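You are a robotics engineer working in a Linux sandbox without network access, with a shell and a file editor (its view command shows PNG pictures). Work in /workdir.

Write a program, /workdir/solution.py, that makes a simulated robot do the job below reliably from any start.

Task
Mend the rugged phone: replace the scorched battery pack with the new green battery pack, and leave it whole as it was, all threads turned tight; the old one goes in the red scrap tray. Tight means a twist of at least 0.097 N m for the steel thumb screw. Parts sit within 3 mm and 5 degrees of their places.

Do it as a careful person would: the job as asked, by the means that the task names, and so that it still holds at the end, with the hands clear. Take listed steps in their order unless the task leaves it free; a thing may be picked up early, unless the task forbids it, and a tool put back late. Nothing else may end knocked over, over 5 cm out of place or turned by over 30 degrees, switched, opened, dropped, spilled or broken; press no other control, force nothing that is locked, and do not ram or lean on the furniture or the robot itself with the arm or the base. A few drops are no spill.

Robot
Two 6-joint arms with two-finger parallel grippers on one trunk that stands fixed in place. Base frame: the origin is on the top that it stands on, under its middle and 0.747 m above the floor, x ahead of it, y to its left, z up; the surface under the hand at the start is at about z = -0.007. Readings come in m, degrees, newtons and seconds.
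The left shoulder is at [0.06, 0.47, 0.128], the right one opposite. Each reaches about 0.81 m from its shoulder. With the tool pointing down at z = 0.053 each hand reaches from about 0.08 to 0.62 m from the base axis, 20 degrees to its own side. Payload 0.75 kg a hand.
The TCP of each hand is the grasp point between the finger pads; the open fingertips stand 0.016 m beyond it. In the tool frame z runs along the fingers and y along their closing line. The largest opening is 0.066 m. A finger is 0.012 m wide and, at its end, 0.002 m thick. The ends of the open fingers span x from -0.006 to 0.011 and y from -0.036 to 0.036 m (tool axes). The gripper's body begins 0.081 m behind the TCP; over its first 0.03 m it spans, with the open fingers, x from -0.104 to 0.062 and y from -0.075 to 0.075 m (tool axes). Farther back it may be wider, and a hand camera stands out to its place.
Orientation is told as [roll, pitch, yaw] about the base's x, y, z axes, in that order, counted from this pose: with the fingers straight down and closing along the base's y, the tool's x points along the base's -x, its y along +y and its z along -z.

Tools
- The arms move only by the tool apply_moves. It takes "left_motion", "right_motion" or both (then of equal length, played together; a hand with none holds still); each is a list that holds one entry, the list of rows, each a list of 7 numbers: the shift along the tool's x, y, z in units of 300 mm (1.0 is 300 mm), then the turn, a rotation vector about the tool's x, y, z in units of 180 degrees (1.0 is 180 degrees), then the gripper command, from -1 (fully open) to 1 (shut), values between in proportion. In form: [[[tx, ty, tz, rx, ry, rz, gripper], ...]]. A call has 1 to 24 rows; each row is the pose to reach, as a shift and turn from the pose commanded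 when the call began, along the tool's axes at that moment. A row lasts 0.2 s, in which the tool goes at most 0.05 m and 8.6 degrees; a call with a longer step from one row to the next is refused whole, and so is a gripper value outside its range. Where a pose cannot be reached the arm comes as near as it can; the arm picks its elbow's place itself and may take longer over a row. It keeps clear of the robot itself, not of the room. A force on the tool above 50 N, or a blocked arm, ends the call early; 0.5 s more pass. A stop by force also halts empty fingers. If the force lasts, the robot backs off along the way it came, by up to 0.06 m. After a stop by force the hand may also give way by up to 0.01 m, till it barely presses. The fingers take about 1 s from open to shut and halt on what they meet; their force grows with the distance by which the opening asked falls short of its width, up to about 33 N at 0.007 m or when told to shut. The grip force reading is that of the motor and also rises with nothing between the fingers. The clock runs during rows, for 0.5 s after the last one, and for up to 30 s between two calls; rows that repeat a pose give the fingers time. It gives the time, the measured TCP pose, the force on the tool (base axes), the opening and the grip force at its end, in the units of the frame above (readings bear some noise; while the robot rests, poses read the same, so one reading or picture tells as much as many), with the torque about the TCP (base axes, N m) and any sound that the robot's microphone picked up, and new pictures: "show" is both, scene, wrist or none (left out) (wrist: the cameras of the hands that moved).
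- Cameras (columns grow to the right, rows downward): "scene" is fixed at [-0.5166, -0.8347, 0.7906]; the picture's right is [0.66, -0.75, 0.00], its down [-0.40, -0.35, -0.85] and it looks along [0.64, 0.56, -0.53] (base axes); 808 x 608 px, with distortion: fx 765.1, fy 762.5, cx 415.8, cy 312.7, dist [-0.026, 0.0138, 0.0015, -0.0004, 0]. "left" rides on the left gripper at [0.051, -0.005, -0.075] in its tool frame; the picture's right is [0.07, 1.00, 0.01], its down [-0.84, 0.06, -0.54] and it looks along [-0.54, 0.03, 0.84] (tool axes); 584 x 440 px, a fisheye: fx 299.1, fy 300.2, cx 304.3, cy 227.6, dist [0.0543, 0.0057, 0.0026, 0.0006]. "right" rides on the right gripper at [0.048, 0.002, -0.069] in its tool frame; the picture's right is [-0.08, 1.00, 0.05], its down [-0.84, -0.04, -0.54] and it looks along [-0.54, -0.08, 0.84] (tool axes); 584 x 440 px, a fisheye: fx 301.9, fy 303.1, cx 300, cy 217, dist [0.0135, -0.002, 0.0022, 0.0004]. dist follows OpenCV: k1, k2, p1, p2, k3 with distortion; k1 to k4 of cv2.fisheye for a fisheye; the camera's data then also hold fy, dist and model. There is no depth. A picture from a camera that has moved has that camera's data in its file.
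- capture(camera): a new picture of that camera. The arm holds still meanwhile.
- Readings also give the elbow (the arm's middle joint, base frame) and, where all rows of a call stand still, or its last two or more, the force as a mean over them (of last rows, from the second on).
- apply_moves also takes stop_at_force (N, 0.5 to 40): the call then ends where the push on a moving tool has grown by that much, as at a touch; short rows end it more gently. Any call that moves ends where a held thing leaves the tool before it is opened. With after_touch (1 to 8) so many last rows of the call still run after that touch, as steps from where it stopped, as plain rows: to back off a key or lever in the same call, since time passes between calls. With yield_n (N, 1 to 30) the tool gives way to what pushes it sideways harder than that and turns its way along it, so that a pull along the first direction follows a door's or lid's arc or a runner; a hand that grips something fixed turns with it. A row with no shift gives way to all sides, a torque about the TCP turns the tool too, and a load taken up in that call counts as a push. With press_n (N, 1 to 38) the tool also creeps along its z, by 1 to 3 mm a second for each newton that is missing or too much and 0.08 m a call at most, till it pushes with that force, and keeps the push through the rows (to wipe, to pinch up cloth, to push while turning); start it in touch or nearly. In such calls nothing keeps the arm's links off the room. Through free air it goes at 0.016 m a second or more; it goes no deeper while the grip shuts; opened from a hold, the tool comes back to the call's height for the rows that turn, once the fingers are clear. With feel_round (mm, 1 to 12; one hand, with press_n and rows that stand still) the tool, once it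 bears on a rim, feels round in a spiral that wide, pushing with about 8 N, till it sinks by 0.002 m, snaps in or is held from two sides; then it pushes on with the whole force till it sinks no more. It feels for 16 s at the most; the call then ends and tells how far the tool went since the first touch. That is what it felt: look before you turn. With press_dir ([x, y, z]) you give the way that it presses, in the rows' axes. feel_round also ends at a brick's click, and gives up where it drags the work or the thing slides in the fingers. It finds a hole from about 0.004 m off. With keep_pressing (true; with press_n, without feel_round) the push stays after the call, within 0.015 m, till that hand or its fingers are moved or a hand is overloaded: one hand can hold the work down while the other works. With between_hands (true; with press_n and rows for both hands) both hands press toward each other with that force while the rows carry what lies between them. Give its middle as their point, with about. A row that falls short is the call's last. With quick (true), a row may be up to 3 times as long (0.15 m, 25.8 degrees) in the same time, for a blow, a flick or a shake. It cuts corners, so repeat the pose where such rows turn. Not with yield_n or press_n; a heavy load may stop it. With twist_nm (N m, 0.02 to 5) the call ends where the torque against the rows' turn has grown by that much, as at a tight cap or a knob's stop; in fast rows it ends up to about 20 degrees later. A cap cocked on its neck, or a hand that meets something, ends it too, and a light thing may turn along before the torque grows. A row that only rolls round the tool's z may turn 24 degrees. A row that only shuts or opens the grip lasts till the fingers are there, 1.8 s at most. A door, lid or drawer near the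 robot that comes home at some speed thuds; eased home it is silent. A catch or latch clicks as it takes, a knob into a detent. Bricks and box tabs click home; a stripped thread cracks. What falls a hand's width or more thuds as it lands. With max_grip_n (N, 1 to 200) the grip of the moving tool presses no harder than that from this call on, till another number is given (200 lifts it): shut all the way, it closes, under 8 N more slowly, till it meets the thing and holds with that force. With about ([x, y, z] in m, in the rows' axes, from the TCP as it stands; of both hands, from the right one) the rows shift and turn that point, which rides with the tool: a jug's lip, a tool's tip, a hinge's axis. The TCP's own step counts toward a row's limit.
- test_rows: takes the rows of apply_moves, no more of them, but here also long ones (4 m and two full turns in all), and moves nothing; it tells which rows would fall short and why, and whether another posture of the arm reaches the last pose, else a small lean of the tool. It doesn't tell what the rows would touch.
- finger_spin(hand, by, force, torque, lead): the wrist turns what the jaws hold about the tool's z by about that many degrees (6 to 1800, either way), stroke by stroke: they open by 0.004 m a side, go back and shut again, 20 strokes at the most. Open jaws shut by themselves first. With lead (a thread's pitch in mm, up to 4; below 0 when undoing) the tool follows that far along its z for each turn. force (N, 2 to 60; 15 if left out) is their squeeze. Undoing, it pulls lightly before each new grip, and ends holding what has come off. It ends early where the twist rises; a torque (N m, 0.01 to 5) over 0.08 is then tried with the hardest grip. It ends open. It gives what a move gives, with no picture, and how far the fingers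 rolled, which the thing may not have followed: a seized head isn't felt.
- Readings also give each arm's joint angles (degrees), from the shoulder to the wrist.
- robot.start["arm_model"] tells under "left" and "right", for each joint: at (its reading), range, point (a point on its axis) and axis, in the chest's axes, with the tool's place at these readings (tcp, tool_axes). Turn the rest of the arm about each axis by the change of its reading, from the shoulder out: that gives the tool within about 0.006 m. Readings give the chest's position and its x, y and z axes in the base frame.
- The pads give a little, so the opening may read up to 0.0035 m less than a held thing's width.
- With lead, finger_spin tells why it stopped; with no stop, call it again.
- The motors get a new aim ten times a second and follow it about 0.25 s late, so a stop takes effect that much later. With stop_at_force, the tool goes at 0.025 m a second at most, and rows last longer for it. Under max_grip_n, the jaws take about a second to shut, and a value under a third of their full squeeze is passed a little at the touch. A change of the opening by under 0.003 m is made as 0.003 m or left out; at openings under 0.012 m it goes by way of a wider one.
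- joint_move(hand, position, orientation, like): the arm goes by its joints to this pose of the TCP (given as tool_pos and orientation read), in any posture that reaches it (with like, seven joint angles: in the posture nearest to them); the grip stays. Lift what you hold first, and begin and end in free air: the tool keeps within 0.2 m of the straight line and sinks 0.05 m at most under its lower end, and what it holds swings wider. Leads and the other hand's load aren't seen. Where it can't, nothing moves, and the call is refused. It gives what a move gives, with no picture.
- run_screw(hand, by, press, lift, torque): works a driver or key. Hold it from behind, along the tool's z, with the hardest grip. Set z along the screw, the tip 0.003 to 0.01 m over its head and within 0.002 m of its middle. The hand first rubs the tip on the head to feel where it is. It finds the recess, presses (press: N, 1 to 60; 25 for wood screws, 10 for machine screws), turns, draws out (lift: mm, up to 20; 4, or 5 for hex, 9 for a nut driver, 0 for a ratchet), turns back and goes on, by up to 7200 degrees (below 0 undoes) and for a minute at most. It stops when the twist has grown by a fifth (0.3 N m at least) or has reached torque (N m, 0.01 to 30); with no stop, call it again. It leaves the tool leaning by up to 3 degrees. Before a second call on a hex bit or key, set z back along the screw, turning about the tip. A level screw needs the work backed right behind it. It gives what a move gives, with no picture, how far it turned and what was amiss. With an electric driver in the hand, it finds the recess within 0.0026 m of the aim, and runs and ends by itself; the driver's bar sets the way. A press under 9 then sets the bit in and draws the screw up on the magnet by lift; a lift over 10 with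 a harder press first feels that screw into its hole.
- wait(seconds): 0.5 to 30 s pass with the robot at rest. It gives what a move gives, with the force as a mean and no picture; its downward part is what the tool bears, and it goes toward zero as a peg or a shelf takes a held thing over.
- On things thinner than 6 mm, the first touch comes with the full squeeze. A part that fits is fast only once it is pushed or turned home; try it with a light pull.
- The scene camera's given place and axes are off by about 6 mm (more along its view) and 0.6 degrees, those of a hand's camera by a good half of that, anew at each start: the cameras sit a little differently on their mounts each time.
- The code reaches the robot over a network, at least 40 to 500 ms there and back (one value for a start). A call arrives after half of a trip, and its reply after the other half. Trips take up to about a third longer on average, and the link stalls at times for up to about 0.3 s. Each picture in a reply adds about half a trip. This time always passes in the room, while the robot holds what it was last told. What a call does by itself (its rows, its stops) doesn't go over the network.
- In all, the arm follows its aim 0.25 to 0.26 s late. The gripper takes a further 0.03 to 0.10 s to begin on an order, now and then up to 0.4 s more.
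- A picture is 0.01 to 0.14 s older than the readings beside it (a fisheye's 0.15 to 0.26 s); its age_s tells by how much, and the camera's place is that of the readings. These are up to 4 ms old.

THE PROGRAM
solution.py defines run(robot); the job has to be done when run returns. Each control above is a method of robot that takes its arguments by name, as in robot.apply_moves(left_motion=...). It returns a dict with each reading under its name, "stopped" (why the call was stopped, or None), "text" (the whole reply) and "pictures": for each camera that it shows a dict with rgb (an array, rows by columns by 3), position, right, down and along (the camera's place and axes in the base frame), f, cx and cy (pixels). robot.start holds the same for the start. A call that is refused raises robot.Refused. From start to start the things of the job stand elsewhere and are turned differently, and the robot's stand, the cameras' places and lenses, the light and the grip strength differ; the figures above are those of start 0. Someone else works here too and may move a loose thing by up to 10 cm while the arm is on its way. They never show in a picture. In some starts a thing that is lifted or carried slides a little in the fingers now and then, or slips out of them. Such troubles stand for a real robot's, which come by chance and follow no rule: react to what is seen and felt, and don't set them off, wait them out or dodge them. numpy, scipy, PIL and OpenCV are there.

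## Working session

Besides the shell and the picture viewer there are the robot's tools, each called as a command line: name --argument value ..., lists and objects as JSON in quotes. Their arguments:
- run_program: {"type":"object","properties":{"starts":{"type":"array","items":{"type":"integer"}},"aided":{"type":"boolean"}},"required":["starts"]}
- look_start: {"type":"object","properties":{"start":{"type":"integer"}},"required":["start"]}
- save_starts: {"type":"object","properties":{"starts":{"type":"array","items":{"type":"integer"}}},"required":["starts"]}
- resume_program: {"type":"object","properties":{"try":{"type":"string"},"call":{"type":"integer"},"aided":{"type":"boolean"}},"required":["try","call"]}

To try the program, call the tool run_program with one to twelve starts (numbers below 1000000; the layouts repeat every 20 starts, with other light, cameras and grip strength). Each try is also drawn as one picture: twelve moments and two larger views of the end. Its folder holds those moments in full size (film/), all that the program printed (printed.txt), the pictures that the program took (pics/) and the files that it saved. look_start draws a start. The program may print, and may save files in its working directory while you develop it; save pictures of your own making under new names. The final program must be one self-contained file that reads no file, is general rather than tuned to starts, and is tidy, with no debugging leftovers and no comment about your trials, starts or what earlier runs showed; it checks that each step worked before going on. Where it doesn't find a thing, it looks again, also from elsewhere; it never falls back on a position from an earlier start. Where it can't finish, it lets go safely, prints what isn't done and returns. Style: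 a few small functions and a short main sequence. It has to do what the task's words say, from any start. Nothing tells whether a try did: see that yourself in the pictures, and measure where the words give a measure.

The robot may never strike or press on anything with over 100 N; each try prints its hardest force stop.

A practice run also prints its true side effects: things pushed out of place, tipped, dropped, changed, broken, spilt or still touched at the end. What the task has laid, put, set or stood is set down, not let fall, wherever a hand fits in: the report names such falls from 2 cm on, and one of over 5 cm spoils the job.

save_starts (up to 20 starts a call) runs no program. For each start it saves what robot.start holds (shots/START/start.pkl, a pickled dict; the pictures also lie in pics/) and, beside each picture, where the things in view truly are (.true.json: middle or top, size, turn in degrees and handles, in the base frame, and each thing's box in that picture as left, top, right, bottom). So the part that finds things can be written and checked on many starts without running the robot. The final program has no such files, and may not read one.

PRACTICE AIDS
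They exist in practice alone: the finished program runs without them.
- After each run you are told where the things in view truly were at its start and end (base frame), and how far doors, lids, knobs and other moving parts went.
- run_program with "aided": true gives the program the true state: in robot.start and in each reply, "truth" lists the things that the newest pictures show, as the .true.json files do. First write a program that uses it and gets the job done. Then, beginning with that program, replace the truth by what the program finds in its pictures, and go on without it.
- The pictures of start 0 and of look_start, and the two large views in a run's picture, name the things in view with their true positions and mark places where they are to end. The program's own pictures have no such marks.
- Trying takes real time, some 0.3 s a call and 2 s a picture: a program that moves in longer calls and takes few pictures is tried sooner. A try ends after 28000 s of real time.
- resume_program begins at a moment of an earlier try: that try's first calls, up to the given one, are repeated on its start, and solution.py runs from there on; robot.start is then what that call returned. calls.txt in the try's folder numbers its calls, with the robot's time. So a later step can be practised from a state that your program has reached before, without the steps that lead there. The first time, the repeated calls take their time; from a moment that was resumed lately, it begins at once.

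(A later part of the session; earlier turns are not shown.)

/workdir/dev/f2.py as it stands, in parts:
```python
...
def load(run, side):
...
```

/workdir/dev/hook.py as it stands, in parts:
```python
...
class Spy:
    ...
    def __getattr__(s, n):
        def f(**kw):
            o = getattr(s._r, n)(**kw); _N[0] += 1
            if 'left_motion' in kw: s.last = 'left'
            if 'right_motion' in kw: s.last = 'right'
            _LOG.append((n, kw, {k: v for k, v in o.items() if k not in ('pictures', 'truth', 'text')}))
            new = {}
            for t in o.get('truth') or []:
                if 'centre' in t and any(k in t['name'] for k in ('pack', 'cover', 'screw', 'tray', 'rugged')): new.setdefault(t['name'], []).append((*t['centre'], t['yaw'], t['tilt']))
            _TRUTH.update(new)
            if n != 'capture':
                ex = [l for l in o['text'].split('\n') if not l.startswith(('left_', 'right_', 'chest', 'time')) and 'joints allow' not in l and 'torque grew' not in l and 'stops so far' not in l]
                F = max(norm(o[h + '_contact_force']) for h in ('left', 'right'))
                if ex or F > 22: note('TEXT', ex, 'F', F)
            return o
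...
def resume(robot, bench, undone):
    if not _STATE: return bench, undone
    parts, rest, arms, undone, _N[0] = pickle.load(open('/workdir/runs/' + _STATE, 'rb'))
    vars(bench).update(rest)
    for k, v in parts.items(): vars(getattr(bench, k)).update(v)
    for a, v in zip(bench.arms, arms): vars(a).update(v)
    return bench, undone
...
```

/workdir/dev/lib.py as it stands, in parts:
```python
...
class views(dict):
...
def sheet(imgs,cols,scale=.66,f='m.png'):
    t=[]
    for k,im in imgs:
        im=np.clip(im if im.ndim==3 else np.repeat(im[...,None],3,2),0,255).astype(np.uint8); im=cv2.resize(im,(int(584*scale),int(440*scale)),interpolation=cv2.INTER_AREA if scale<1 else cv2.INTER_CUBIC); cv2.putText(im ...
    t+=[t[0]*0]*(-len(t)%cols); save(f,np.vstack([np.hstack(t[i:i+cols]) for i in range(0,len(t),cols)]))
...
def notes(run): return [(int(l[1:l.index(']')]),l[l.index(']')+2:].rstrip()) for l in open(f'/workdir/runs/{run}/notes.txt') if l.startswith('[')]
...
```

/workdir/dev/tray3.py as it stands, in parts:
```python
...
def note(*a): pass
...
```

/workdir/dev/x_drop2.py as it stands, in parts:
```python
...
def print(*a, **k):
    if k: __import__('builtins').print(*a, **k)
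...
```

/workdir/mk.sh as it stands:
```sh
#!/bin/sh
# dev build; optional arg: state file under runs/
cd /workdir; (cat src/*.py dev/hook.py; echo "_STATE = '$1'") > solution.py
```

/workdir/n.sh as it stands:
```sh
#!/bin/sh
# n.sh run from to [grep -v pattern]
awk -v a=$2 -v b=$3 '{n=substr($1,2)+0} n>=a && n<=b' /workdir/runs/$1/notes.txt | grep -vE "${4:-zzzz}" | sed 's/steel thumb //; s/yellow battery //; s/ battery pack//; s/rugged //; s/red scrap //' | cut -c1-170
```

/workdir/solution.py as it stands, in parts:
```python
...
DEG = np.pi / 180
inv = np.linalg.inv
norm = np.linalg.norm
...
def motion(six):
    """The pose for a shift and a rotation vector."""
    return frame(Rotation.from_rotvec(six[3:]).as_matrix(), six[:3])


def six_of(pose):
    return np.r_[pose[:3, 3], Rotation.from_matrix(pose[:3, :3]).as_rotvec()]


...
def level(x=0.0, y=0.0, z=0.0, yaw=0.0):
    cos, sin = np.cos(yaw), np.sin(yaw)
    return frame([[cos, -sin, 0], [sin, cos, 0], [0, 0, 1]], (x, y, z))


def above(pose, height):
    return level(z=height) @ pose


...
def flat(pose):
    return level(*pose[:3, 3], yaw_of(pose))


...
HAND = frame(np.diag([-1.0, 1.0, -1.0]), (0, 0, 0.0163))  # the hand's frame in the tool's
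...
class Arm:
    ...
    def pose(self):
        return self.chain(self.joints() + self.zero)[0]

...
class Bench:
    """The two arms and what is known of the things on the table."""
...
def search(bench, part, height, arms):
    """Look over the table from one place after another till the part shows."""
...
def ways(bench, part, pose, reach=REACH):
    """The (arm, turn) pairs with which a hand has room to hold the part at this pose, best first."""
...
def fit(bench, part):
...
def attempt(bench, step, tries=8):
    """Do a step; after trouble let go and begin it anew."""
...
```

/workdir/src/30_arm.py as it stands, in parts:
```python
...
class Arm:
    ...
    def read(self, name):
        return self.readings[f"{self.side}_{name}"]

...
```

run_program --starts '[1010,1011,1012,1013,1014,1015,1016,1017,1018,1019]' --aided false

```text
start 1010: the program ran to its end; ended at 1245 s after 738 calls; force stops 0; side effects: none; picture: runs/065_start1010/film.png
truly, at the start (base frame, m): new green battery pack middle [0.156, 0.209, -0.003], turned 137.0 degrees; yellow battery cover middle [0.241, -0.019, 0.02], turned -96.0 degrees; steel thumb screw middle [0.248, 0.038, 0.025], turned 132.0 degrees; steel thumb screw middle [0.235, -0.076, 0.023], turned -96.0 degrees; red scrap tray top [0.181, -0.237, -0.005], turned -98.0 degrees; leaflet middle [0.44, 0.006, 0.128], turned -96.0 degrees; rugged phone middle [0.243, -0.006, 0.007], turned -96.0 degrees; red scrap tray middle [0.181, -0.237, 0.005], turned -98.0 degrees
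truly, at the end (base frame, m): yellow battery cover middle [0.24, -0.018, 0.02], turned -97.0 degrees; steel thumb screw middle [0.248, 0.038, 0.023], turned -77.0 degrees; steel thumb screw middle [0.235, -0.076, 0.023], turned 76.0 degrees; scorched battery pack middle [0.183, -0.235, 0.001], turned -98.0 degrees; red scrap tray top [0.182, -0.235, -0.005], turned -98.0 degrees; red scrap tray middle [0.182, -0.235, 0.005], turned -98.0 degrees; new white screen middle [0.298, 0.53, 0.011], turned -146.0 degrees; ribbed parts rest middle [0.273, 0.567, 0.0], turned -146.0 degrees; screenless blue phone middle [0.245, 0.608, 0.013], turned -146.0 degrees; rugged phone middle [0.243, -0.006, 0.007], turned -97.0 degrees; leaflet middle [0.44, 0.006, 0.128], turned -96.0 degrees; red press pad middle [0.214, 0.719, -0.004], turned -136.0 degrees
The phone is mended.

start 1011: the program ran to its end; ended at 1501 s after 763 calls; force stops 0; side effects: none; picture: runs/065_start1011/film.png
truly, at the start (base frame, m): new green battery pack middle [0.056, 0.266, 0.005], turned -137.0 degrees; yellow battery cover middle [0.243, -0.006, 0.027], turned -95.0 degrees; steel thumb screw middle [0.247, 0.047, 0.03], turned -95.0 degrees; steel thumb screw middle [0.238, -0.06, 0.03], turned -136.0 degrees; red scrap tray top [0.209, -0.239, 0.003], turned -85.0 degrees; leaflet middle [0.46, 0.022, 0.136], turned -93.0 degrees; rugged phone middle [0.244, 0.006, 0.014], turned -95.0 degrees; red scrap tray middle [0.209, -0.239, 0.014], turned -85.0 degrees
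truly, at the end (base frame, m): yellow battery cover middle [0.243, -0.006, 0.027], turned -96.0 degrees; steel thumb screw middle [0.248, 0.047, 0.03], turned -107.0 degrees; steel thumb screw middle [0.238, -0.06, 0.03], turned -158.0 degrees; scorched battery pack middle [0.209, -0.234, 0.009], turned -86.0 degrees; red scrap tray top [0.209, -0.239, 0.003], turned -85.0 degrees; red scrap tray middle [0.209, -0.239, 0.014], turned -85.0 degrees; screenless blue phone middle [0.32, 0.541, 0.02], turned -54.0 degrees; ribbed parts rest middle [0.36, 0.57, 0.008], turned -54.0 degrees; new white screen middle [0.395, 0.597, 0.018], turned -54.0 degrees; rugged phone middle [0.244, 0.006, 0.014], turned -95.0 degrees; leaflet middle [0.46, 0.022, 0.136], turned -93.0 degrees
Trouble: the new pack has moved
Trouble: stopped in row 10 (right hand): the held thing left the tool; the commanded pose is now the measured one
The phone is mended.

start 1012: the program ran to its end; ended at 1517 s after 743 calls; force stops 0; side effects: none; picture: runs/065_start1012/film.png
truly, at the start (base frame, m): new green battery pack middle [0.149, 0.221, -0.001], turned 134.0 degrees; yellow battery cover middle [0.328, 0.062, 0.021], turned -93.0 degrees; steel thumb screw middle [0.331, 0.117, 0.025], turned 167.0 degrees; steel thumb screw middle [0.325, 0.008, 0.024], turned 67.0 degrees; red scrap tray top [0.279, -0.181, -0.004], turned -75.0 degrees; rugged phone middle [0.329, 0.075, 0.008], turned -93.0 degrees; red scrap tray middle [0.279, -0.181, 0.007], turned -75.0 degrees; leaflet middle [0.529, 0.073, 0.118], turned -82.0 degrees
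truly, at the end (base frame, m): yellow battery cover middle [0.327, 0.063, 0.021], turned -94.0 degrees; steel thumb screw middle [0.331, 0.117, 0.024], turned -105.0 degrees; steel thumb screw middle [0.324, 0.008, 0.024], turned 116.0 degrees; scorched battery pack middle [0.28, -0.181, 0.003], turned -78.0 degrees; red scrap tray top [0.279, -0.181, -0.004], turned -75.0 degrees; red scrap tray middle [0.279, -0.181, 0.007], turned -75.0 degrees; screenless blue phone middle [0.303, 0.64, 0.014], turned -76.0 degrees; rugged phone middle [0.329, 0.075, 0.008], turned -94.0 degrees; ribbed parts rest middle [0.355, 0.653, 0.001], turned -76.0 degrees; new white screen middle [0.402, 0.665, 0.011], turned -76.0 degrees; leaflet middle [0.529, 0.073, 0.118], turned -82.0 degrees
The phone is mended.

start 1013: the program ran to its end; ended at 1084 s after 650 calls; force stops 0; side effects: none; picture: runs/065_start1013/film.png
truly, at the start (base frame, m): new green battery pack middle [0.222, -0.038, -0.003], turned -156.0 degrees; yellow battery cover middle [0.346, -0.101, 0.019], turned -96.0 degrees; steel thumb screw middle [0.351, -0.047, 0.022], turned -96.0 degrees; steel thumb screw middle [0.341, -0.154, 0.023], turned -21.0 degrees; red scrap tray top [0.302, -0.336, -0.005], turned -96.0 degrees; leaflet middle [0.536, 0.017, 0.122], turned -90.0 degrees; rugged phone middle [0.347, -0.088, 0.007], turned -96.0 degrees; red scrap tray middle [0.302, -0.336, 0.006], turned -96.0 degrees; screenless blue phone middle [0.343, 0.417, 0.012], turned -43.0 degrees
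truly, at the end (base frame, m): new green battery pack middle [0.346, -0.101, 0.016], turned -96.0 degrees; yellow battery cover middle [0.345, -0.102, 0.019], turned -96.0 degrees; steel thumb screw middle [0.352, -0.047, 0.022], turned -99.0 degrees; steel thumb screw middle [0.341, -0.155, 0.022], turned -37.0 degrees; scorched battery pack middle [0.304, -0.334, 0.001], turned -94.0 degrees; red scrap tray top [0.302, -0.336, -0.005], turned -96.0 degrees; red scrap tray middle [0.302, -0.336, 0.006], turned -96.0 degrees; screenless blue phone middle [0.343, 0.417, 0.012], turned -43.0 degrees; ribbed parts rest middle [0.377, 0.453, 0.0], turned -43.0 degrees; new white screen middle [0.407, 0.485, 0.01], turned -43.0 degrees; rugged phone middle [0.347, -0.089, 0.007], turned -96.0 degrees; red press pad middle [0.309, 0.7, -0.004], turned -43.0 degrees
The phone is mended.

start 1014: the program ran to its end; ended at 1264 s after 738 calls; force stops 0; side effects: none; picture: runs/065_start1014/film.png
truly, at the start (base frame, m): new green battery pack middle [0.26, 0.118, 0.002], turned -14.0 degrees; yellow battery cover middle [0.337, -0.033, 0.022], turned -92.0 degrees; steel thumb screw middle [0.338, 0.018, 0.025], turned -92.0 degrees; steel thumb screw middle [0.335, -0.084, 0.025], turned -92.0 degrees; red scrap tray top [0.325, -0.256, 0.0], turned -79.0 degrees; leaflet middle [0.536, 0.073, 0.127], turned -90.0 degrees; rugged phone middle [0.337, -0.022, 0.01], turned -92.0 degrees; red scrap tray middle [0.325, -0.256, 0.011], turned -79.0 degrees; screenless blue phone middle [0.361, 0.484, 0.019], turned -61.0 degrees
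truly, at the end (base frame, m): yellow battery cover middle [0.337, -0.032, 0.022], turned -92.0 degrees; steel thumb screw middle [0.338, 0.018, 0.025], turned -116.0 degrees; steel thumb screw middle [0.334, -0.084, 0.025], turned -126.0 degrees; scorched battery pack middle [0.326, -0.254, 0.006], turned -78.0 degrees; red scrap tray top [0.325, -0.256, 0.0], turned -79.0 degrees; red scrap tray middle [0.325, -0.256, 0.011], turned -79.0 degrees; screenless blue phone middle [0.361, 0.484, 0.019], turned -61.0 degrees; ribbed parts rest middle [0.403, 0.507, 0.005], turned -61.0 degrees; new white screen middle [0.44, 0.528, 0.016], turned -61.0 degrees; rugged phone middle [0.337, -0.022, 0.01], turned -92.0 degrees; leaflet middle [0.536, 0.073, 0.127], turned -90.0 degrees; red press pad middle [0.221, 0.735, 0.001], turned -51.0 degrees
Trouble: stopped in row 8 (left hand): the held thing left the tool; the commanded pose is now the measured one
The phone is mended.

start 1015: the program ran to its end; ended at 1570 s after 961 calls; force stops 0; side effects: none; picture: runs/065_start1015/film.png
truly, at the start (base frame, m): new green battery pack middle [0.133, 0.108, 0.002], turned 122.0 degrees; yellow battery cover middle [0.362, 0.046, 0.023], turned -96.0 degrees; steel thumb screw middle [0.367, 0.095, 0.026], turned 125.0 degrees; steel thumb screw middle [0.357, -0.004, 0.026], turned 175.0 degrees; red scrap tray top [0.324, -0.187, 0.001], turned -83.0 degrees; red scrap tray middle [0.324, -0.187, 0.011], turned -83.0 degrees; rugged phone middle [0.363, 0.057, 0.011], turned -96.0 degrees; leaflet middle [0.58, 0.044, 0.13], turned -91.0 degrees; screenless blue phone middle [0.397, 0.593, 0.019], turned -65.0 degrees
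truly, at the end (base frame, m): yellow battery cover middle [0.363, 0.045, 0.023], turned -96.0 degrees; steel thumb screw middle [0.367, 0.095, 0.025], turned 48.0 degrees; steel thumb screw middle [0.357, -0.004, 0.025], turned 85.0 degrees; scorched battery pack middle [0.325, -0.184, 0.006], turned -82.0 degrees; red scrap tray top [0.324, -0.187, 0.001], turned -83.0 degrees; red scrap tray middle [0.324, -0.187, 0.011], turned -83.0 degrees; screenless blue phone middle [0.397, 0.593, 0.019], turned -65.0 degrees; ribbed parts rest middle [0.444, 0.615, 0.006], turned -65.0 degrees; rugged phone middle [0.363, 0.057, 0.011], turned -96.0 degrees; new white screen middle [0.486, 0.634, 0.016], turned -65.0 degrees
Trouble: the new pack has moved
Trouble: stopped in row 5 (left hand): the held thing left the tool; the commanded pose is now the measured one
Trouble: stopped in row 12 (left hand): the held thing left the tool; the commanded pose is now the measured one
The phone is mended.

start 1016: the program ran to its end; ended at 1188 s after 736 calls; force stops 0; side effects: none; picture: runs/065_start1016/film.png
truly, at the start (base frame, m): new green battery pack middle [0.227, -0.173, 0.005], turned 105.0 degrees; yellow battery cover middle [0.323, -0.151, 0.026], turned -93.0 degrees; steel thumb screw middle [0.326, -0.1, 0.029], turned -111.0 degrees; steel thumb screw middle [0.32, -0.202, 0.029], turned -118.0 degrees; red scrap tray top [0.28, -0.38, 0.003], turned -113.0 degrees; rugged phone middle [0.324, -0.139, 0.014], turned -93.0 degrees; leaflet middle [0.532, -0.085, 0.122], turned -98.0 degrees; red scrap tray middle [0.28, -0.38, 0.014], turned -113.0 degrees
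truly, at the end (base frame, m): new green battery pack middle [0.323, -0.152, 0.023], turned -93.0 degrees; yellow battery cover middle [0.323, -0.152, 0.026], turned -93.0 degrees; steel thumb screw middle [0.326, -0.1, 0.029], turned 165.0 degrees; steel thumb screw middle [0.32, -0.202, 0.029], turned 147.0 degrees; scorched battery pack middle [0.286, -0.379, 0.009], turned -110.0 degrees; red scrap tray top [0.28, -0.38, 0.003], turned -113.0 degrees; screenless blue phone middle [0.283, 0.417, 0.02], turned -53.0 degrees; red scrap tray middle [0.28, -0.38, 0.014], turned -113.0 degrees; ribbed parts rest middle [0.322, 0.446, 0.008], turned -53.0 degrees; new white screen middle [0.357, 0.473, 0.018], turned -53.0 degrees; rugged phone middle [0.324, -0.14, 0.014], turned -93.0 degrees; red press pad middle [0.272, 0.641, 0.004], turned -120.0 degrees; leaflet middle [0.532, -0.085, 0.122], turned -98.0 degrees
The phone is mended.

start 1017: the program ran to its end; ended at 1243 s after 702 calls; force stops 0; side effects: none; picture: runs/065_start1017/film.png
truly, at the start (base frame, m): new green battery pack middle [0.14, 0.258, 0.0], turned 109.0 degrees; yellow battery cover middle [0.24, 0.003, 0.02], turned -89.0 degrees; steel thumb screw middle [0.239, 0.052, 0.022], turned -89.0 degrees; steel thumb screw middle [0.241, -0.046, 0.023], turned -135.0 degrees; red scrap tray top [0.237, -0.225, -0.002], turned -94.0 degrees; leaflet middle [0.413, 0.011, 0.122], turned -87.0 degrees; rugged phone middle [0.24, 0.014, 0.008], turned -89.0 degrees; red scrap tray middle [0.237, -0.225, 0.008], turned -94.0 degrees
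truly, at the end (base frame, m): yellow battery cover middle [0.241, 0.002, 0.02], turned -89.0 degrees; steel thumb screw middle [0.239, 0.052, 0.022], turned 17.0 degrees; steel thumb screw middle [0.241, -0.047, 0.022], turned -23.0 degrees; scorched battery pack middle [0.239, -0.224, 0.003], turned -93.0 degrees; red scrap tray top [0.238, -0.224, -0.002], turned -94.0 degrees; red scrap tray middle [0.238, -0.224, 0.008], turned -94.0 degrees; new white screen middle [0.295, 0.55, 0.014], turned -126.0 degrees; ribbed parts rest middle [0.256, 0.579, 0.003], turned -126.0 degrees; screenless blue phone middle [0.212, 0.611, 0.016], turned -126.0 degrees; rugged phone middle [0.24, 0.014, 0.008], turned -89.0 degrees; leaflet middle [0.413, 0.011, 0.122], turned -87.0 degrees
The phone is mended.

start 1018: the program ran to its end; ended at 1189 s after 698 calls; force stops 0; side effects: none; picture: runs/065_start1018/film.png
truly, at the start (base frame, m): new green battery pack middle [0.158, 0.016, 0.0], turned 128.0 degrees; yellow battery cover middle [0.258, -0.087, 0.022], turned -93.0 degrees; steel thumb screw middle [0.261, -0.033, 0.026], turned 72.0 degrees; steel thumb screw middle [0.255, -0.141, 0.025], turned -93.0 degrees; red scrap tray top [0.215, -0.316, -0.002], turned -104.0 degrees; new white screen middle [0.348, 0.5, 0.013], turned -62.0 degrees; ribbed parts rest middle [0.306, 0.477, 0.003], turned -62.0 degrees; screenless blue phone middle [0.259, 0.452, 0.015], turned -62.0 degrees; red scrap tray middle [0.215, -0.316, 0.008], turned -104.0 degrees; rugged phone middle [0.259, -0.075, 0.009], turned -93.0 degrees; leaflet middle [0.449, -0.02, 0.136], turned -92.0 degrees; leaflet middle [0.56, 0.759, 0.136], turned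 -93.0 degrees; red press pad middle [0.15, 0.68, -0.001], turned -107.0 degrees
truly, at the end (base frame, m): new green battery pack middle [0.258, -0.086, 0.018], turned -94.0 degrees; yellow battery cover middle [0.257, -0.086, 0.022], turned -94.0 degrees; steel thumb screw middle [0.261, -0.033, 0.025], turned -27.0 degrees; steel thumb screw middle [0.255, -0.141, 0.025], turned 154.0 degrees; scorched battery pack middle [0.218, -0.316, 0.004], turned -106.0 degrees; red scrap tray top [0.215, -0.316, -0.002], turned -104.0 degrees; screenless blue phone middle [0.259, 0.452, 0.015], turned -62.0 degrees; red scrap tray middle [0.215, -0.316, 0.008], turned -104.0 degrees; ribbed parts rest middle [0.306, 0.477, 0.003], turned -62.0 degrees; new white screen middle [0.348, 0.5, 0.013], turned -62.0 degrees; rugged phone middle [0.259, -0.075, 0.009], turned -94.0 degrees; red press pad middle [0.15, 0.68, -0.001], turned -107.0 degrees; leaflet middle [0.449, -0.02, 0.136], turned -92.0 degrees
The phone is mended.

start 1019: the program ran to its end; ended at 1070 s after 804 calls; force stops 0; side effects: none; picture: runs/065_start1019/film.png
truly, at the start (base frame, m): new green battery pack middle [0.151, 0.276, -0.003], turned -132.0 degrees; yellow battery cover middle [0.258, 0.01, 0.02], turned -88.0 degrees; steel thumb screw middle [0.256, 0.067, 0.022], turned -88.0 degrees; steel thumb screw middle [0.26, -0.047, 0.022], turned -88.0 degrees; red scrap tray top [0.239, -0.223, -0.006], turned -99.0 degrees; leaflet middle [0.458, 0.075, 0.125], turned -94.0 degrees; red scrap tray middle [0.239, -0.223, 0.005], turned -99.0 degrees; rugged phone middle [0.257, 0.023, 0.006], turned -88.0 degrees
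truly, at the end (base frame, m): new green battery pack middle [0.175, 0.359, -0.003], turned -129.0 degrees; yellow battery cover middle [0.139, 0.038, -0.004], turned -87.0 degrees; steel thumb screw middle [0.135, 0.096, 0.004], turned 146.0 degrees; steel thumb screw middle [0.141, -0.017, 0.004], turned 160.0 degrees; scorched battery pack middle [0.24, -0.22, 0.0], turned -97.0 degrees; red scrap tray top [0.239, -0.222, -0.006], turned -99.0 degrees; red scrap tray middle [0.239, -0.222, 0.005], turned -99.0 degrees; screenless blue phone middle [0.166, 0.61, 0.011], turned -70.0 degrees; ribbed parts rest middle [0.21, 0.626, -0.001], turned -70.0 degrees; new white screen middle [0.249, 0.64, 0.008], turned -70.0 degrees; leaflet middle [0.458, 0.075, 0.125], turned -94.0 degrees; rugged phone middle [0.258, 0.023, 0.006], turned -88.0 degrees
Trouble: the new pack has moved
Trouble: the fingers did not get round the new pack
Trouble: the fingers did not get round the new pack
Trouble: the fingers did not get round the new pack
Trouble: the fingers did not get round the new pack
Trouble: the fingers did not get round the new pack
Trouble: the fingers did not get round the new pack
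Trouble: the fingers did not get round the new pack
Not done: fit the new pack, put the cover on, start the right screw, tighten the left screw, tighten the right screw, check the cover
```

View /workdir/runs/065_start1019/film.png

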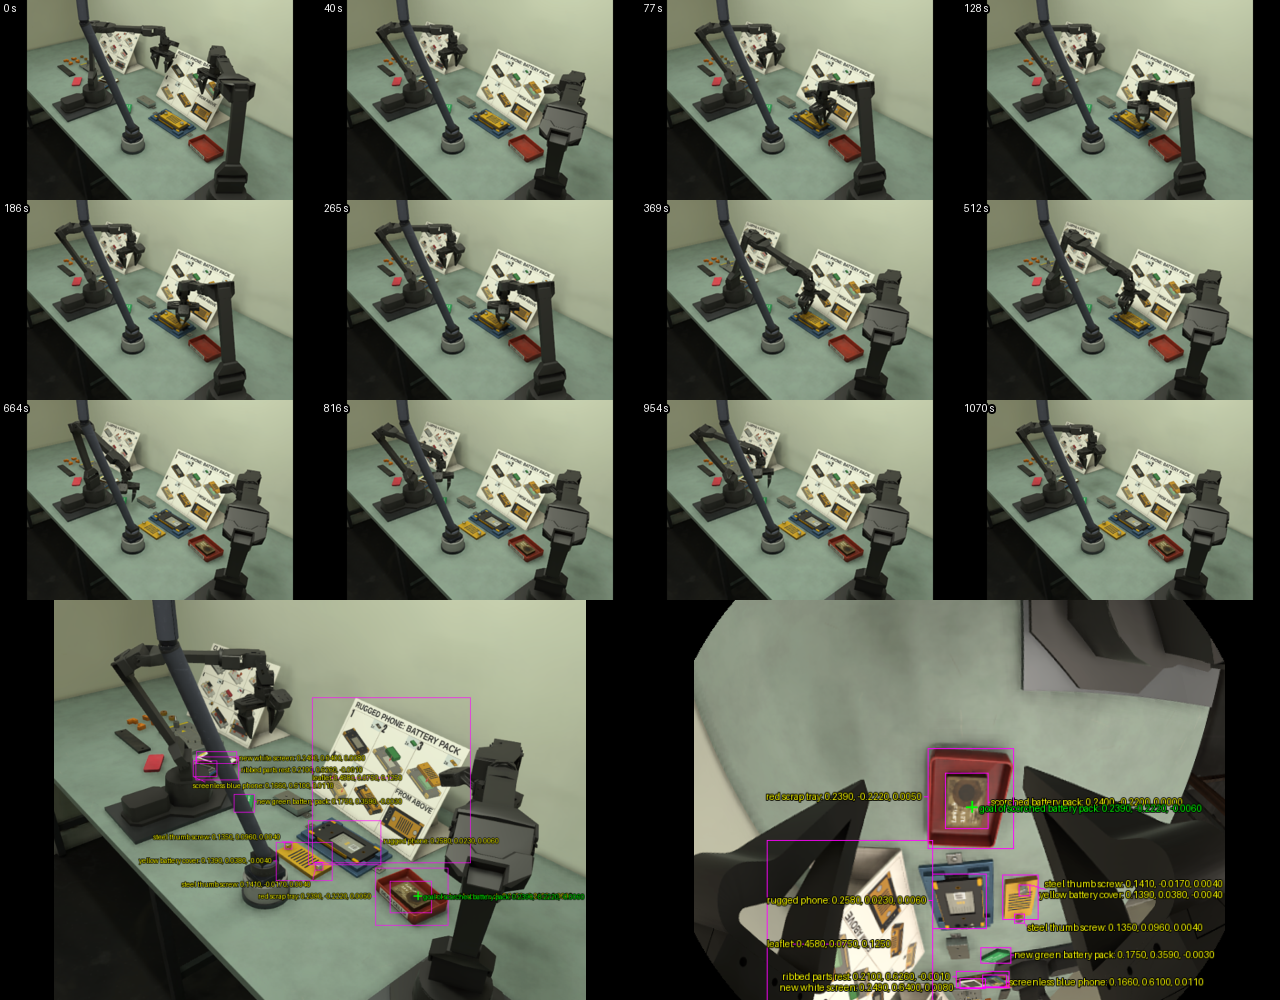

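```bash
cd /workdir && ./mk.sh && ls runs/065_start1019/pics | tail -12; python - <<'E'
import pickle
s=pickle.load(open('/workdir/shots/0/start.pkl','rb'))
m=s['arm_model']['left']
for k in m: print(k,m[k])
E
```

```text
814_left.json
814_left.png
816_left.json
816_left.png
825_left.json
825_left.png
834_left.json
834_left.png
843_left.json
843_left.png
858_left.json
858_left.png
at [64.69, 47.81, 0.01, 17.38, 0.04, 115.38, 64.15]
range [[-175.0, 175.0], [-104.0, 70.0], [0.0, 0.0], [2.0, 178.0], [-175.0, 175.0], [-105.0, 126.0], [-175.0, 175.0]]
point [[0.06, 0.47, -0.048], [0.06, 0.47, 0.0], [0.06, 0.47, 0.0], [0.1721, 0.2329, 0.1574], [0.2497, 0.0688, 0.2413], [0.2885, -0.0133, 0.2832], [0.288, -0.0124, 0.1785]]
axis [[0.0, 0.0, -1.0], [0.904, 0.4275, 0.0], [0.0, 0.0, 0.0], [0.904, 0.4275, 0.0], [-0.3881, 0.8206, -0.4196], [0.9041, 0.4272, -0.0007], [0.0049, -0.0087, 1.0]]
slides [False, False, False, False, False, False, False]
tcp [0.2876, -0.0115, 0.0835]
tool_axes [[-1.0, 0.0089, 0.0041], [0.009, 0.9999, 0.0087], [-0.0041, 0.0087, -1.0]]
```

run_program --starts '[1019]' --aided true

```text
start 1019: the program ran to its end; ended at 1257 s after 716 calls; force stops 0; side effects: none; picture: runs/066_start1019/film.png
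truly, at the start (base frame, m): new green battery pack middle [0.151, 0.276, -0.003], turned -132.0 degrees; yellow battery cover middle [0.258, 0.01, 0.02], turned -88.0 degrees; steel thumb screw middle [0.256, 0.067, 0.022], turned -88.0 degrees; steel thumb screw middle [0.26, -0.047, 0.022], turned -88.0 degrees; red scrap tray top [0.239, -0.223, -0.006], turned -99.0 degrees; leaflet middle [0.458, 0.075, 0.125], turned -94.0 degrees; red scrap tray middle [0.239, -0.223, 0.005], turned -99.0 degrees; rugged phone middle [0.257, 0.023, 0.006], turned -88.0 degrees
truly, at the end (base frame, m): yellow battery cover middle [0.258, 0.01, 0.02], turned -88.0 degrees; steel thumb screw middle [0.256, 0.067, 0.022], turned 170.0 degrees; steel thumb screw middle [0.26, -0.046, 0.022], turned 175.0 degrees; scorched battery pack middle [0.241, -0.22, 0.0], turned -97.0 degrees; red scrap tray top [0.239, -0.222, -0.006], turned -99.0 degrees; red scrap tray middle [0.239, -0.222, 0.005], turned -99.0 degrees; screenless blue phone middle [0.166, 0.61, 0.011], turned -70.0 degrees; ribbed parts rest middle [0.21, 0.626, -0.001], turned -70.0 degrees; new white screen middle [0.249, 0.64, 0.008], turned -70.0 degrees; leaflet middle [0.458, 0.075, 0.125], turned -94.0 degrees; rugged phone middle [0.257, 0.023, 0.006], turned -88.0 degrees
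The phone is mended.
```

```bash
cd /workdir && grep next runs/066_start1019/notes.txt; S=$(grep "next \['fit the new" runs/066_start1019/notes.txt | sed 's/\[\([0-9]*\)\].*/\1/'); echo $S; cat > dev/x_near.py <<'E'

def _run(robot):
    bench, undone = resume(robot, Bench(robot), [])
    ok = attempt(bench, lambda b: fit(b, b.new), 2); note('R', ok)
E
./mk.sh 066_start1019/state$S.pkl && cat dev/x_near.py >> solution.py; sed -i "s/ and 'joints allow' not in l//" solution.py
```

```text
[44] === next ['undo the right screw'] t 63.3
[163] === next ['undo the left screw'] t 307.8
[283] === next ['take the cover off'] t 549.2
[321] === next ['put the scorched pack in the tray'] t 594
[364] === next ['fit the new pack'] t 655
[419] === next ['put the cover on'] t 717.3
[470] === next ['start the right screw'] t 772.6
[524] === next ['tighten the left screw'] t 882.4
[637] === next ['tighten the right screw'] t 1099
[709] === next ['check the cover'] t 1241
[712] === next [] t 1250
364
```

resume_program --try "065_start1019" --call 804 --aided true

```text
start 1019: the program ran to its end; ended at 1190 s after 125 calls; force stops 0; side effects: none; picture: runs/067_start1019/film.png
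truly, at the start (base frame, m): new green battery pack middle [0.151, 0.276, -0.003], turned -132.0 degrees; yellow battery cover middle [0.258, 0.01, 0.02], turned -88.0 degrees; steel thumb screw middle [0.256, 0.067, 0.022], turned -88.0 degrees; steel thumb screw middle [0.26, -0.047, 0.022], turned -88.0 degrees; red scrap tray top [0.239, -0.223, -0.006], turned -99.0 degrees; leaflet middle [0.458, 0.075, 0.125], turned -94.0 degrees; red scrap tray middle [0.239, -0.223, 0.005], turned -99.0 degrees; rugged phone middle [0.257, 0.023, 0.006], turned -88.0 degrees
truly, at the end (base frame, m): new green battery pack middle [0.175, 0.359, -0.003], turned -129.0 degrees; yellow battery cover middle [0.139, 0.038, -0.004], turned -87.0 degrees; steel thumb screw middle [0.135, 0.096, 0.004], turned 146.0 degrees; steel thumb screw middle [0.141, -0.017, 0.004], turned 160.0 degrees; scorched battery pack middle [0.24, -0.22, 0.0], turned -97.0 degrees; red scrap tray top [0.239, -0.222, -0.006], turned -99.0 degrees; red scrap tray middle [0.239, -0.222, 0.005], turned -99.0 degrees; screenless blue phone middle [0.166, 0.61, 0.011], turned -70.0 degrees; ribbed parts rest middle [0.21, 0.626, -0.001], turned -70.0 degrees; new white screen middle [0.249, 0.64, 0.008], turned -70.0 degrees; rugged phone middle [0.258, 0.023, 0.006], turned -88.0 degrees; leaflet middle [0.458, 0.075, 0.125], turned -94.0 degrees; red press pad middle [0.081, 0.763, -0.005], turned -124.0 degrees
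Trouble: the fingers did not get round the new pack
Trouble: the fingers did not get round the new pack
```

```bash
cd /workdir && ./n.sh 067_start1019 0 445 'ink' | cut -c1-420 | head -60
```

```text
[365] TEXT ["left joints allow a turn about the tool's z of: [90.0, -250.0]"] F 2.598
[366] see new pack <181.4 359.5 1.8|-0.5 -0.0 50.8> score 0.5509 share 1
[367] TEXT ["left joints allow a turn about the tool's z of: [70.0, -270.0]"] F 3.86
[368] see new pack <180.5 360.9 1.5|-0.8 -0.2 50.8> score 0.8661 share 1
[369] TEXT ["left joints allow a turn about the tool's z of: [140.0, -200.0]"] F 9.043
[370] TEXT ["left joints allow a turn about the tool's z of: [140.0, -200.0]"] F 8.634
[371] phone <262.8 10.5 13.5|-0.3 0.3 91.5> 0.9507
[372] TEXT ["left joints allow a turn about the tool's z of: [140.0, -200.0]"] F 3.579
[373] phone <262.1 10.5 13.7|-0.3 0.2 91.4> 0.9504
[374] TEXT ["left joints allow a turn about the tool's z of: [140.0, -200.0]"] F 3.048
[375] phone <262.2 10.6 14.0|-0.2 0.2 91.4> 0.9008
[376] TEXT ["left joints allow a turn about the tool's z of: [140.0, -200.0]"] F 3.778
[377] TEXT ["left joints allow a turn about the tool's z of: [80.0, -260.0]"] F 3.841
[378] TEXT ["left hand out of reach, approached as far as the arm can: row 1 (row 1: the arm would meet the robot's body; short by 0.007 m and 1.0 degrees)", "left joints
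[379] TEXT ["left joints allow a turn about the tool's z of: [80.0, -260.0]"] F 2.943
[380] see new pack <180.3 360.2 1.3|-0.7 0.2 50.6> score 0.8616 share 1
[381] TEXT ["left hand out of reach, approached as far as the arm can: row 2 (row 2: the arm would meet the robot's body; short by 0.007 m and 0.0 degrees)", "left joints
[382] see new pack <180.1 360.2 1.3|0.5 0.2 50.7> score 0.8642 share 1
[383] TEXT ["left hand out of reach, approached as far as the arm can: row 1 (row 1: the arm would meet the robot's body; short by 0.007 m and 0.0 degrees)", "left joints
[384] TEXT ["left hand out of reach, approached as far as the arm can: row 1 (row 1: the arm would meet the robot's body; short by 0.007 m and 0.0 degrees)", "left joints
[385] TEXT ["left hand out of reach, approached as far as the arm can: row 1 (row 1: the arm would meet the robot's body; short by 0.008 m and 0.0 degrees)", "left joints
[386] TEXT ["left hand out of reach, approached as far as the arm can: row 1 (row 1: the arm would meet the robot's body; short by 0.008 m and 0.0 degrees)", "left joints
[387] TEXT ["left hand out of reach, approached as far as the arm can: row 1 (row 1: the arm would meet the robot's body; short by 0.007 m and 0.0 degrees)", "left joints
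[388] TEXT ["left hand out of reach, approached as far as the arm can: row 1 (row 1: the arm would meet the robot's body; short by 0.008 m and 0.0 degrees)", "left joints
[389] TEXT ["left hand out of reach, approached as far as the arm can: row 1 (row 1: the arm would meet the robot's body; short by 0.007 m and 0.0 degrees)", "left joints
[390] TEXT ["left hand out of reach, approached as far as the arm can: row 1 (row 1: the arm would meet the robot's body; short by 0.007 m and 0.0 degrees)", "left joints
[391] see new pack <180.0 360.2 1.2|0.3 0.2 50.7> score 0.8658 share 1
[392] TEXT ["left hand out of reach, approached as far as the arm can: row 1 (row 1: the arm would meet the robot's body; short by 0.007 m and 0.0 degrees)", "left joints
[393] TEXT ["left hand out of reach, approached as far as the arm can: row 1 (row 1: the arm would meet the robot's body; short by 0.007 m and 0.0 degrees)", "left joints
[394] TEXT ["left hand out of reach, approached as far as the arm can: row 1 (row 1: the arm would meet the robot's body; short by 0.007 m and 0.0 degrees)", "left joints
[395] TEXT ["left hand out of reach, approached as far as the arm can: row 1 (row 1: the arm would meet the robot's body; short by 0.007 m and 0.0 degrees)", "left joints
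[396] TEXT ["left hand out of reach, approached as far as the arm can: row 1 (row 1: the arm would meet the robot's body; short by 0.008 m and 0.0 degrees)", "left joints
[397] TEXT ["left hand out of reach, approached as far as the arm can: row 1 (row 1: the arm would meet the robot's body; short by 0.007 m and 0.0 degrees)", "left joints
[398] TEXT ["left hand out of reach, approached as far as the arm can: row 1 (row 1: the arm would meet the robot's body; short by 0.007 m and 0.0 degrees)", "left joints
[399] TEXT ["left hand out of reach, approached as far as the arm can: row 1 (row 1: the arm would meet the robot's body; short by 0.007 m and 0.0 degrees)", "left joints
[400] see new pack <180.1 360.2 1.2|0.4 0.2 50.7> score 0.8662 share 1
[401] TEXT ["left hand out of reach, approached as far as the arm can: row 1 (row 1: the arm would meet the robot's body; short by 0.007 m and 0.0 degrees)", "left joints
[402] TEXT ["left hand out of reach, approached as far as the arm can: row 1 (row 1: the arm would meet the robot's body; short by 0.007 m and 0.0 degrees)", "left joints
[403] TEXT ["left hand out of reach, approached as far as the arm can: row 1 (row 1: the arm would meet the robot's body; short by 0.007 m and 0.0 degrees)", "left joints
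[404] TEXT ["left hand out of reach, approached as far as the arm can: row 1 (row 1: the arm would meet the robot's body; short by 0.007 m and 0.0 degrees)", "left joints
[405] TEXT ["left hand out of reach, approached as far as the arm can: row 1 (row 1: the arm would meet the robot's body; short by 0.008 m and 0.0 degrees)", "left joints
[406] TEXT ["left hand out of reach, approached as far as the arm can: row 1 (row 1: the arm would meet the robot's body; short by 0.008 m and 0.0 degrees)", "left joints
[407] TEXT ["left hand out of reach, approached as far as the arm can: row 1 (row 1: the arm would meet the robot's body; short by 0.008 m and 0.0 degrees)", "left joints
[408] TEXT ["left hand out of reach, approached as far as the arm can: row 1 (row 1: the arm would meet the robot's body; short by 0.007 m and 0.0 degrees)", "left joints
[409] see new pack <180.1 360.2 1.3|0.4 0.2 50.6> score 0.864 share 1
[410] TEXT ["left hand out of reach, approached as far as the arm can: row 1 (row 1: the arm would meet the robot's body; short by 0.008 m and 0.0 degrees)", "left joints
[411] TEXT ["left hand out of reach, approached as far as the arm can: row 1 (row 1: the arm would meet the robot's body; short by 0.007 m and 0.0 degrees)", "left joints
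[412] TEXT ["left hand out of reach, approached as far as the arm can: row 1 (row 1: the arm would meet the robot's body; short by 0.007 m and 0.0 degrees)", "left joints
[413] TEXT ["left hand out of reach, approached as far as the arm can: row 1 (row 1: the arm would meet the robot's body; short by 0.007 m and 0.0 degrees)", "left joints
[414] TEXT ["left hand out of reach, approached as far as the arm can: row 1 (row 1: the arm would meet the robot's body; short by 0.007 m and 0.0 degrees)", "left joints
[415] TEXT ["left hand out of reach, approached as far as the arm can: row 1 (row 1: the arm would meet the robot's body; short by 0.007 m and 0.0 degrees)", "left joints
[416] TEXT ["left hand out of reach, approached as far as the arm can: row 1 (row 1: the arm would meet the robot's body; short by 0.007 m and 0.0 degrees)", "left joints
[417] TEXT ["left hand out of reach, approached as far as the arm can: row 1 (row 1: the arm would meet the robot's body; short by 0.007 m and 0.0 degrees)", "left joints
[418] TEXT ["left hand out of reach, approached as far as the arm can: row 2 (row 2: the arm would meet the robot's body; short by 0.005 m and 1.0 degrees)", "left joints
[418]   lower <1.1 0.2 60.8|0.7 -0.6 0.3> [0.6, -0.7, 2.1]
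[419] TEXT ["left hand out of reach, approached as far as the arm can: row 2 (row 2: the arm would meet the robot's body; short by 0.004 m and 0.0 degrees)", "left joints
[419]   lower <1.1 0.2 60.8|0.7 -0.6 0.3> [-0.1, -0.9, 2.2]
[420] TEXT ["left joints allow a turn about the tool's z of: [80.0, -260.0]"] F 3.494
[421] TEXT ["left joints allow a turn about the tool's z of: [80.0, -260.0]"] F 2.454
[421]   lower <1.1 -3.7 61.4|-0.1 -0.5 0.5> [0.3, -0.6, -1.6]
```

```bash
cd /workdir && cat > dev/x_map.py <<'E'

import re
def _run(robot):
    bench, undone = resume(robot, Bench(robot), [])
    arm = bench.left; here = arm.pose(); ds = np.arange(0.26, 0.095, -0.0075); shown = 0
    def first_short(poses):
        nonlocal shown
        rows = [(six_of(HAND @ inv(here) @ p @ inv(HAND)) / ([0.3] * 3 + [np.pi] * 3)).tolist() + [-0.8] for p in poses]
        t = robot._r.test_rows(left_motion=[rows])['text']
        if shown < 2: note(t); shown += 1
        m = re.search(r'rows? (\d+)', t)
        return int(m.group(1)) - 1 if m else len(poses)
    for lean in (0, 20, -20, 40):
        note('lean', lean)
        for bearing in (-110, -90, -70, -50, -30, -10):
            out = []
            for swivel in (-150, -120, -90, -45, 0, 45, 90, 120, 150):
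                poses = [level(*arm.shoulder, bench.table + 0.007, bearing * DEG) @ level(d) @ motion([0, 0, 0, 0, lean * DEG, 0]) @ level(yaw=swivel * DEG) for d in ds]
                k = first_short([above(poses[0], 0.1) @ level(yaw=-swivel * DEG / 2)] + poses) - 1
                out.append('%4d' % (ds[k - 1] * 1000) if k > 0 else '  no')
            note('%5d' % bearing, *out)
E
./mk.sh 066_start1019/state364.pkl && cat dev/x_map.py >> solution.py
```

```text
(no output)
```

resume_program --try "065_start1019" --call 804 --aided true

```text
start 1019: the program ran to its end; ended at 1101 s after 217 calls; force stops 0; side effects: none; picture: runs/068_start1019/film.png
truly, at the start (base frame, m): new green battery pack middle [0.151, 0.276, -0.003], turned -132.0 degrees; yellow battery cover middle [0.258, 0.01, 0.02], turned -88.0 degrees; steel thumb screw middle [0.256, 0.067, 0.022], turned -88.0 degrees; steel thumb screw middle [0.26, -0.047, 0.022], turned -88.0 degrees; red scrap tray top [0.239, -0.223, -0.006], turned -99.0 degrees; leaflet middle [0.458, 0.075, 0.125], turned -94.0 degrees; red scrap tray middle [0.239, -0.223, 0.005], turned -99.0 degrees; rugged phone middle [0.257, 0.023, 0.006], turned -88.0 degrees
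truly, at the end (base frame, m): new green battery pack middle [0.175, 0.359, -0.003], turned -129.0 degrees; yellow battery cover middle [0.139, 0.038, -0.004], turned -87.0 degrees; steel thumb screw middle [0.135, 0.096, 0.004], turned 146.0 degrees; steel thumb screw middle [0.141, -0.017, 0.004], turned 160.0 degrees; scorched battery pack middle [0.24, -0.22, 0.0], turned -97.0 degrees; red scrap tray top [0.239, -0.222, -0.006], turned -99.0 degrees; red scrap tray middle [0.239, -0.222, 0.005], turned -99.0 degrees; screenless blue phone middle [0.166, 0.61, 0.011], turned -70.0 degrees; ribbed parts rest middle [0.21, 0.626, -0.001], turned -70.0 degrees; new white screen middle [0.249, 0.64, 0.008], turned -70.0 degrees; leaflet middle [0.458, 0.075, 0.125], turned -94.0 degrees; rugged phone middle [0.258, 0.023, 0.006], turned -88.0 degrees
```

```bash
cd /workdir && cut -c1-600 runs/068_start1019/notes.txt | head -60; python - <<'E'
exec(open('dev/lib.py').read())
V=views('067_start1019'); sheet([(n,V[n].rgb) for n in (366,368,380)],3,.8)
E
```

```text
[364] lean 0
[364] left hand would fall short: row 15, 16, 17, 18, 19, 20, 21, 22, 23, 24 (row 15: the arm would meet the robot's body; short by 0.009 m and 0.0 degrees; no clear posture reaches the last pose from here)
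[364] left hand would fall short: row 12, 13, 14, 15, 16, 17, 18, 19, 20, 21, 22, 23, 24 (row 12: the arm would meet the robot's body; short by 0.01 m and 0.0 degrees; no clear posture reaches the last pose from here)
[364]  -110  169  192  192  184  147  184  192  192  169
[364]   -90  162  184  184  184  154  169  184  192  177
[364]   -70  169  184  177  177  139  177  177  177  169
[364]   -50  162  184  184  177  139  184  184  184   no
[364]   -30  154  184  177  184  147  169  177  184   no
[364]   -10  154  169  169  177  139  162  169   no   no
[364] lean 20
[364]  -110  147  169  162  162  124  162  162  169  147
[364]   -90  132  154  162  162  124  147  162  162  147
[364]   -70  139  154  154  147  117  154  154  154  139
[364]   -50  139  162  154  154  117  154  154  162   no
[364]   -30  124  154  154  154  124  147  154  162   no
[364]   -10  124  139  147  147  117  139  147   no   no
[364] lean -20
[364]  -110  260  237  237  214  222  214  237  237  260
[364]   -90  260  222  237  222  214  207  237  237  245
[364]   -70  252  229  222  214  207  214  229  222  252
[364]   -50  245  229  229  207  214  207  229  229   no
[364]   -30  252  222  229  214  214  192  229  229   no
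[364]   -10  252  207  222  207  199  192  214   no   no
[364] lean 40
[364]  -110  132  147  154  147  117  147  154  147  132
[364]   -90  117  139  147  147  117  132  147  147  139
[364]   -70  124  139  139  132  109  139  139  132  124
[364]   -50  124  139  147  139  109  139  147  139   no
[364]   -30  117  132  147  139  109  132  147  139   no
[364]   -10  109  124  132  132  102  124  132   no   no
```

View /workdir/pics/m.png

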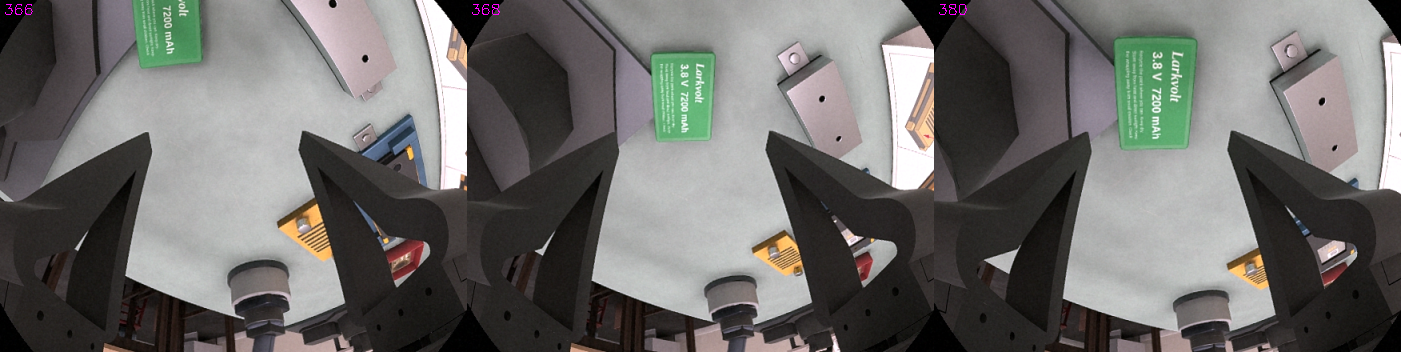

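```bash
cd /workdir && cat > dev/x_map.py <<'E'

import re
def _run(robot):
    bench, undone = resume(robot, Bench(robot), [])
    arm = bench.left; here = arm.pose(); ds = np.arange(0.2, 0.04, -0.0075); shown = 0
    def first_short(poses):
        rows = [(six_of(HAND @ inv(here) @ p @ inv(HAND)) / ([0.3] * 3 + [np.pi] * 3)).tolist() + [-0.8] for p in poses]
        t = robot._r.test_rows(left_motion=[rows])['text']
        m = re.search(r'rows? (\d+)', t)
        return int(m.group(1)) - 1 if m else len(poses)
    for lean, z in ((0, 0.007), (0, 0.075), (30, 0.012), (30, 0.075)):
        note('lean', lean, z)
        for bearing in (0, 30, 60, 90):
            out = []
            for rel in (-135, -90, -45, 0, 45, 90, 135, 180):
                poses = [level(0, 0, bench.table + z, bearing * DEG) @ level(d) @ motion([0, 0, 0, 0, lean * DEG, 0]) @ level(yaw=rel * DEG) for d in ds]
                if abs(arm.swivel(poses[0])) > 160 * DEG: out.append('      --'); continue
                k = first_short([above(flat(poses[0]), 0.1) @ level(yaw=-arm.swivel(poses[0]) / 2)] + poses) - 1
                mine = [d for d, p in zip(ds, poses) if (arm, 0) in ways(bench, bench.new, flat(p))]
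                out.append(('%4d' % (ds[k - 1] * 1000) if k > 0 else '  no') + '/%3d' % (min(mine + [0.999]) * 1000))
            note('%5d' % bearing, *out)
E
./mk.sh 066_start1019/state364.pkl && cat dev/x_map.py >> solution.py; python - <<'E'
exec(open('dev/lib.py').read())
for f in sorted(glob.glob('runs/0*/notes.txt')):
    last={}
    for l in open(f):
        m=re.search(r'TRUE (\w+).* (new green|red scrap|scorched|yellow).*?\[\((.*?)\)',l)
        if m:
            p=np.array(eval(m[3])); k=m[2]
            if k in last and last[k][0]!='picked' and last[k][0]!='lowered' and norm(p[:2]-last[k][1][:2])>.025: print(f[5:18],k,m[1],last[k][1][:2],p[:2],round(norm(p[:2]-last[k][1][:2]),3))
            last[k]=(m[1],p)
E
```

```text
016_start0/no new green released [ 0.325 -0.172] [ 0.195 -0.262] 0.158
016_start0/no yellow released [ 0.325 -0.171] [ 0.196 -0.263] 0.158
018_start8/no new green released [0.299 0.056] [0.241 0.271] 0.223
018_start8/no new green released [0.298 0.058] [0.243 0.269] 0.218
028_start14/n new green trouble [0.26  0.118] [0.205 0.138] 0.059
028_start19/n scorched released [ 0.236 -0.242] [0.258 0.014] 0.257
028_start19/n scorched released [ 0.235 -0.24 ] [0.257 0.015] 0.256
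028_start19/n scorched released [ 0.234 -0.241] [0.258 0.02 ] 0.262
028_start19/n scorched released [ 0.233 -0.238] [0.258 0.022] 0.261
028_start19/n scorched released [ 0.234 -0.24 ] [0.258 0.025] 0.266
028_start19/n scorched released [ 0.235 -0.243] [0.261 0.03 ] 0.274
028_start19/n scorched released [ 0.235 -0.241] [0.264 0.035] 0.278
028_start4/no scorched released [ 0.303 -0.397] [ 0.333 -0.15 ] 0.249
028_start4/no scorched released [ 0.296 -0.375] [ 0.332 -0.141] 0.237
031_start215/ yellow released [0.365 0.044] [0.227 0.168] 0.186
031_start219/ scorched released [ 0.243 -0.26 ] [0.258 0.009] 0.269
044_start302/ new green trouble [0.194 0.   ] [0.217 0.081] 0.084
044_start307/ new green trouble [0.251 0.21 ] [0.266 0.304] 0.095
045_start406/ new green trouble [0.101 0.222] [0.18  0.283] 0.1
045_start412/ scorched trouble [ 0.189 -0.036] [ 0.156 -0.106] 0.077
049_start500/ new green trouble [0.296 0.003] [0.238 0.083] 0.099
058_start611/ new green trouble [0.056 0.266] [-0.029  0.288] 0.088
060_start801/ new green trouble [0.211 0.09 ] [0.211 0.153] 0.063
060_start801/ yellow trouble [ 0.192 -0.199] [ 0.166 -0.2  ] 0.026
060_start805/ yellow trouble [ 0.281 -0.172] [ 0.253 -0.175] 0.028
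060_start805/ yellow trouble [ 0.292 -0.144] [ 0.267 -0.141] 0.025
060_start808/ yellow trouble [0.216 0.092] [0.193 0.112] 0.03
060_start810/ yellow trouble [ 0.128 -0.098] [ 0.09  -0.092] 0.038
061_start802/ yellow trouble [ 0.295 -0.045] [ 0.258 -0.038] 0.038
061_start807/ yellow picked [ 0.319 -0.027] [ 0.235 -0.016] 0.085
061_start810/ yellow trouble [ 0.178 -0.025] [ 0.142 -0.017] 0.037
061_start813/ yellow trouble [ 0.258 -0.123] [ 0.233 -0.115] 0.026
061_start813/ yellow trouble [ 0.248 -0.133] [ 0.217 -0.125] 0.032
064_start902/ new green trouble [0.167 0.011] [0.149 0.095] 0.086
064_start904/ new green trouble [ 0.187 -0.003] [ 0.174 -0.061] 0.059
```

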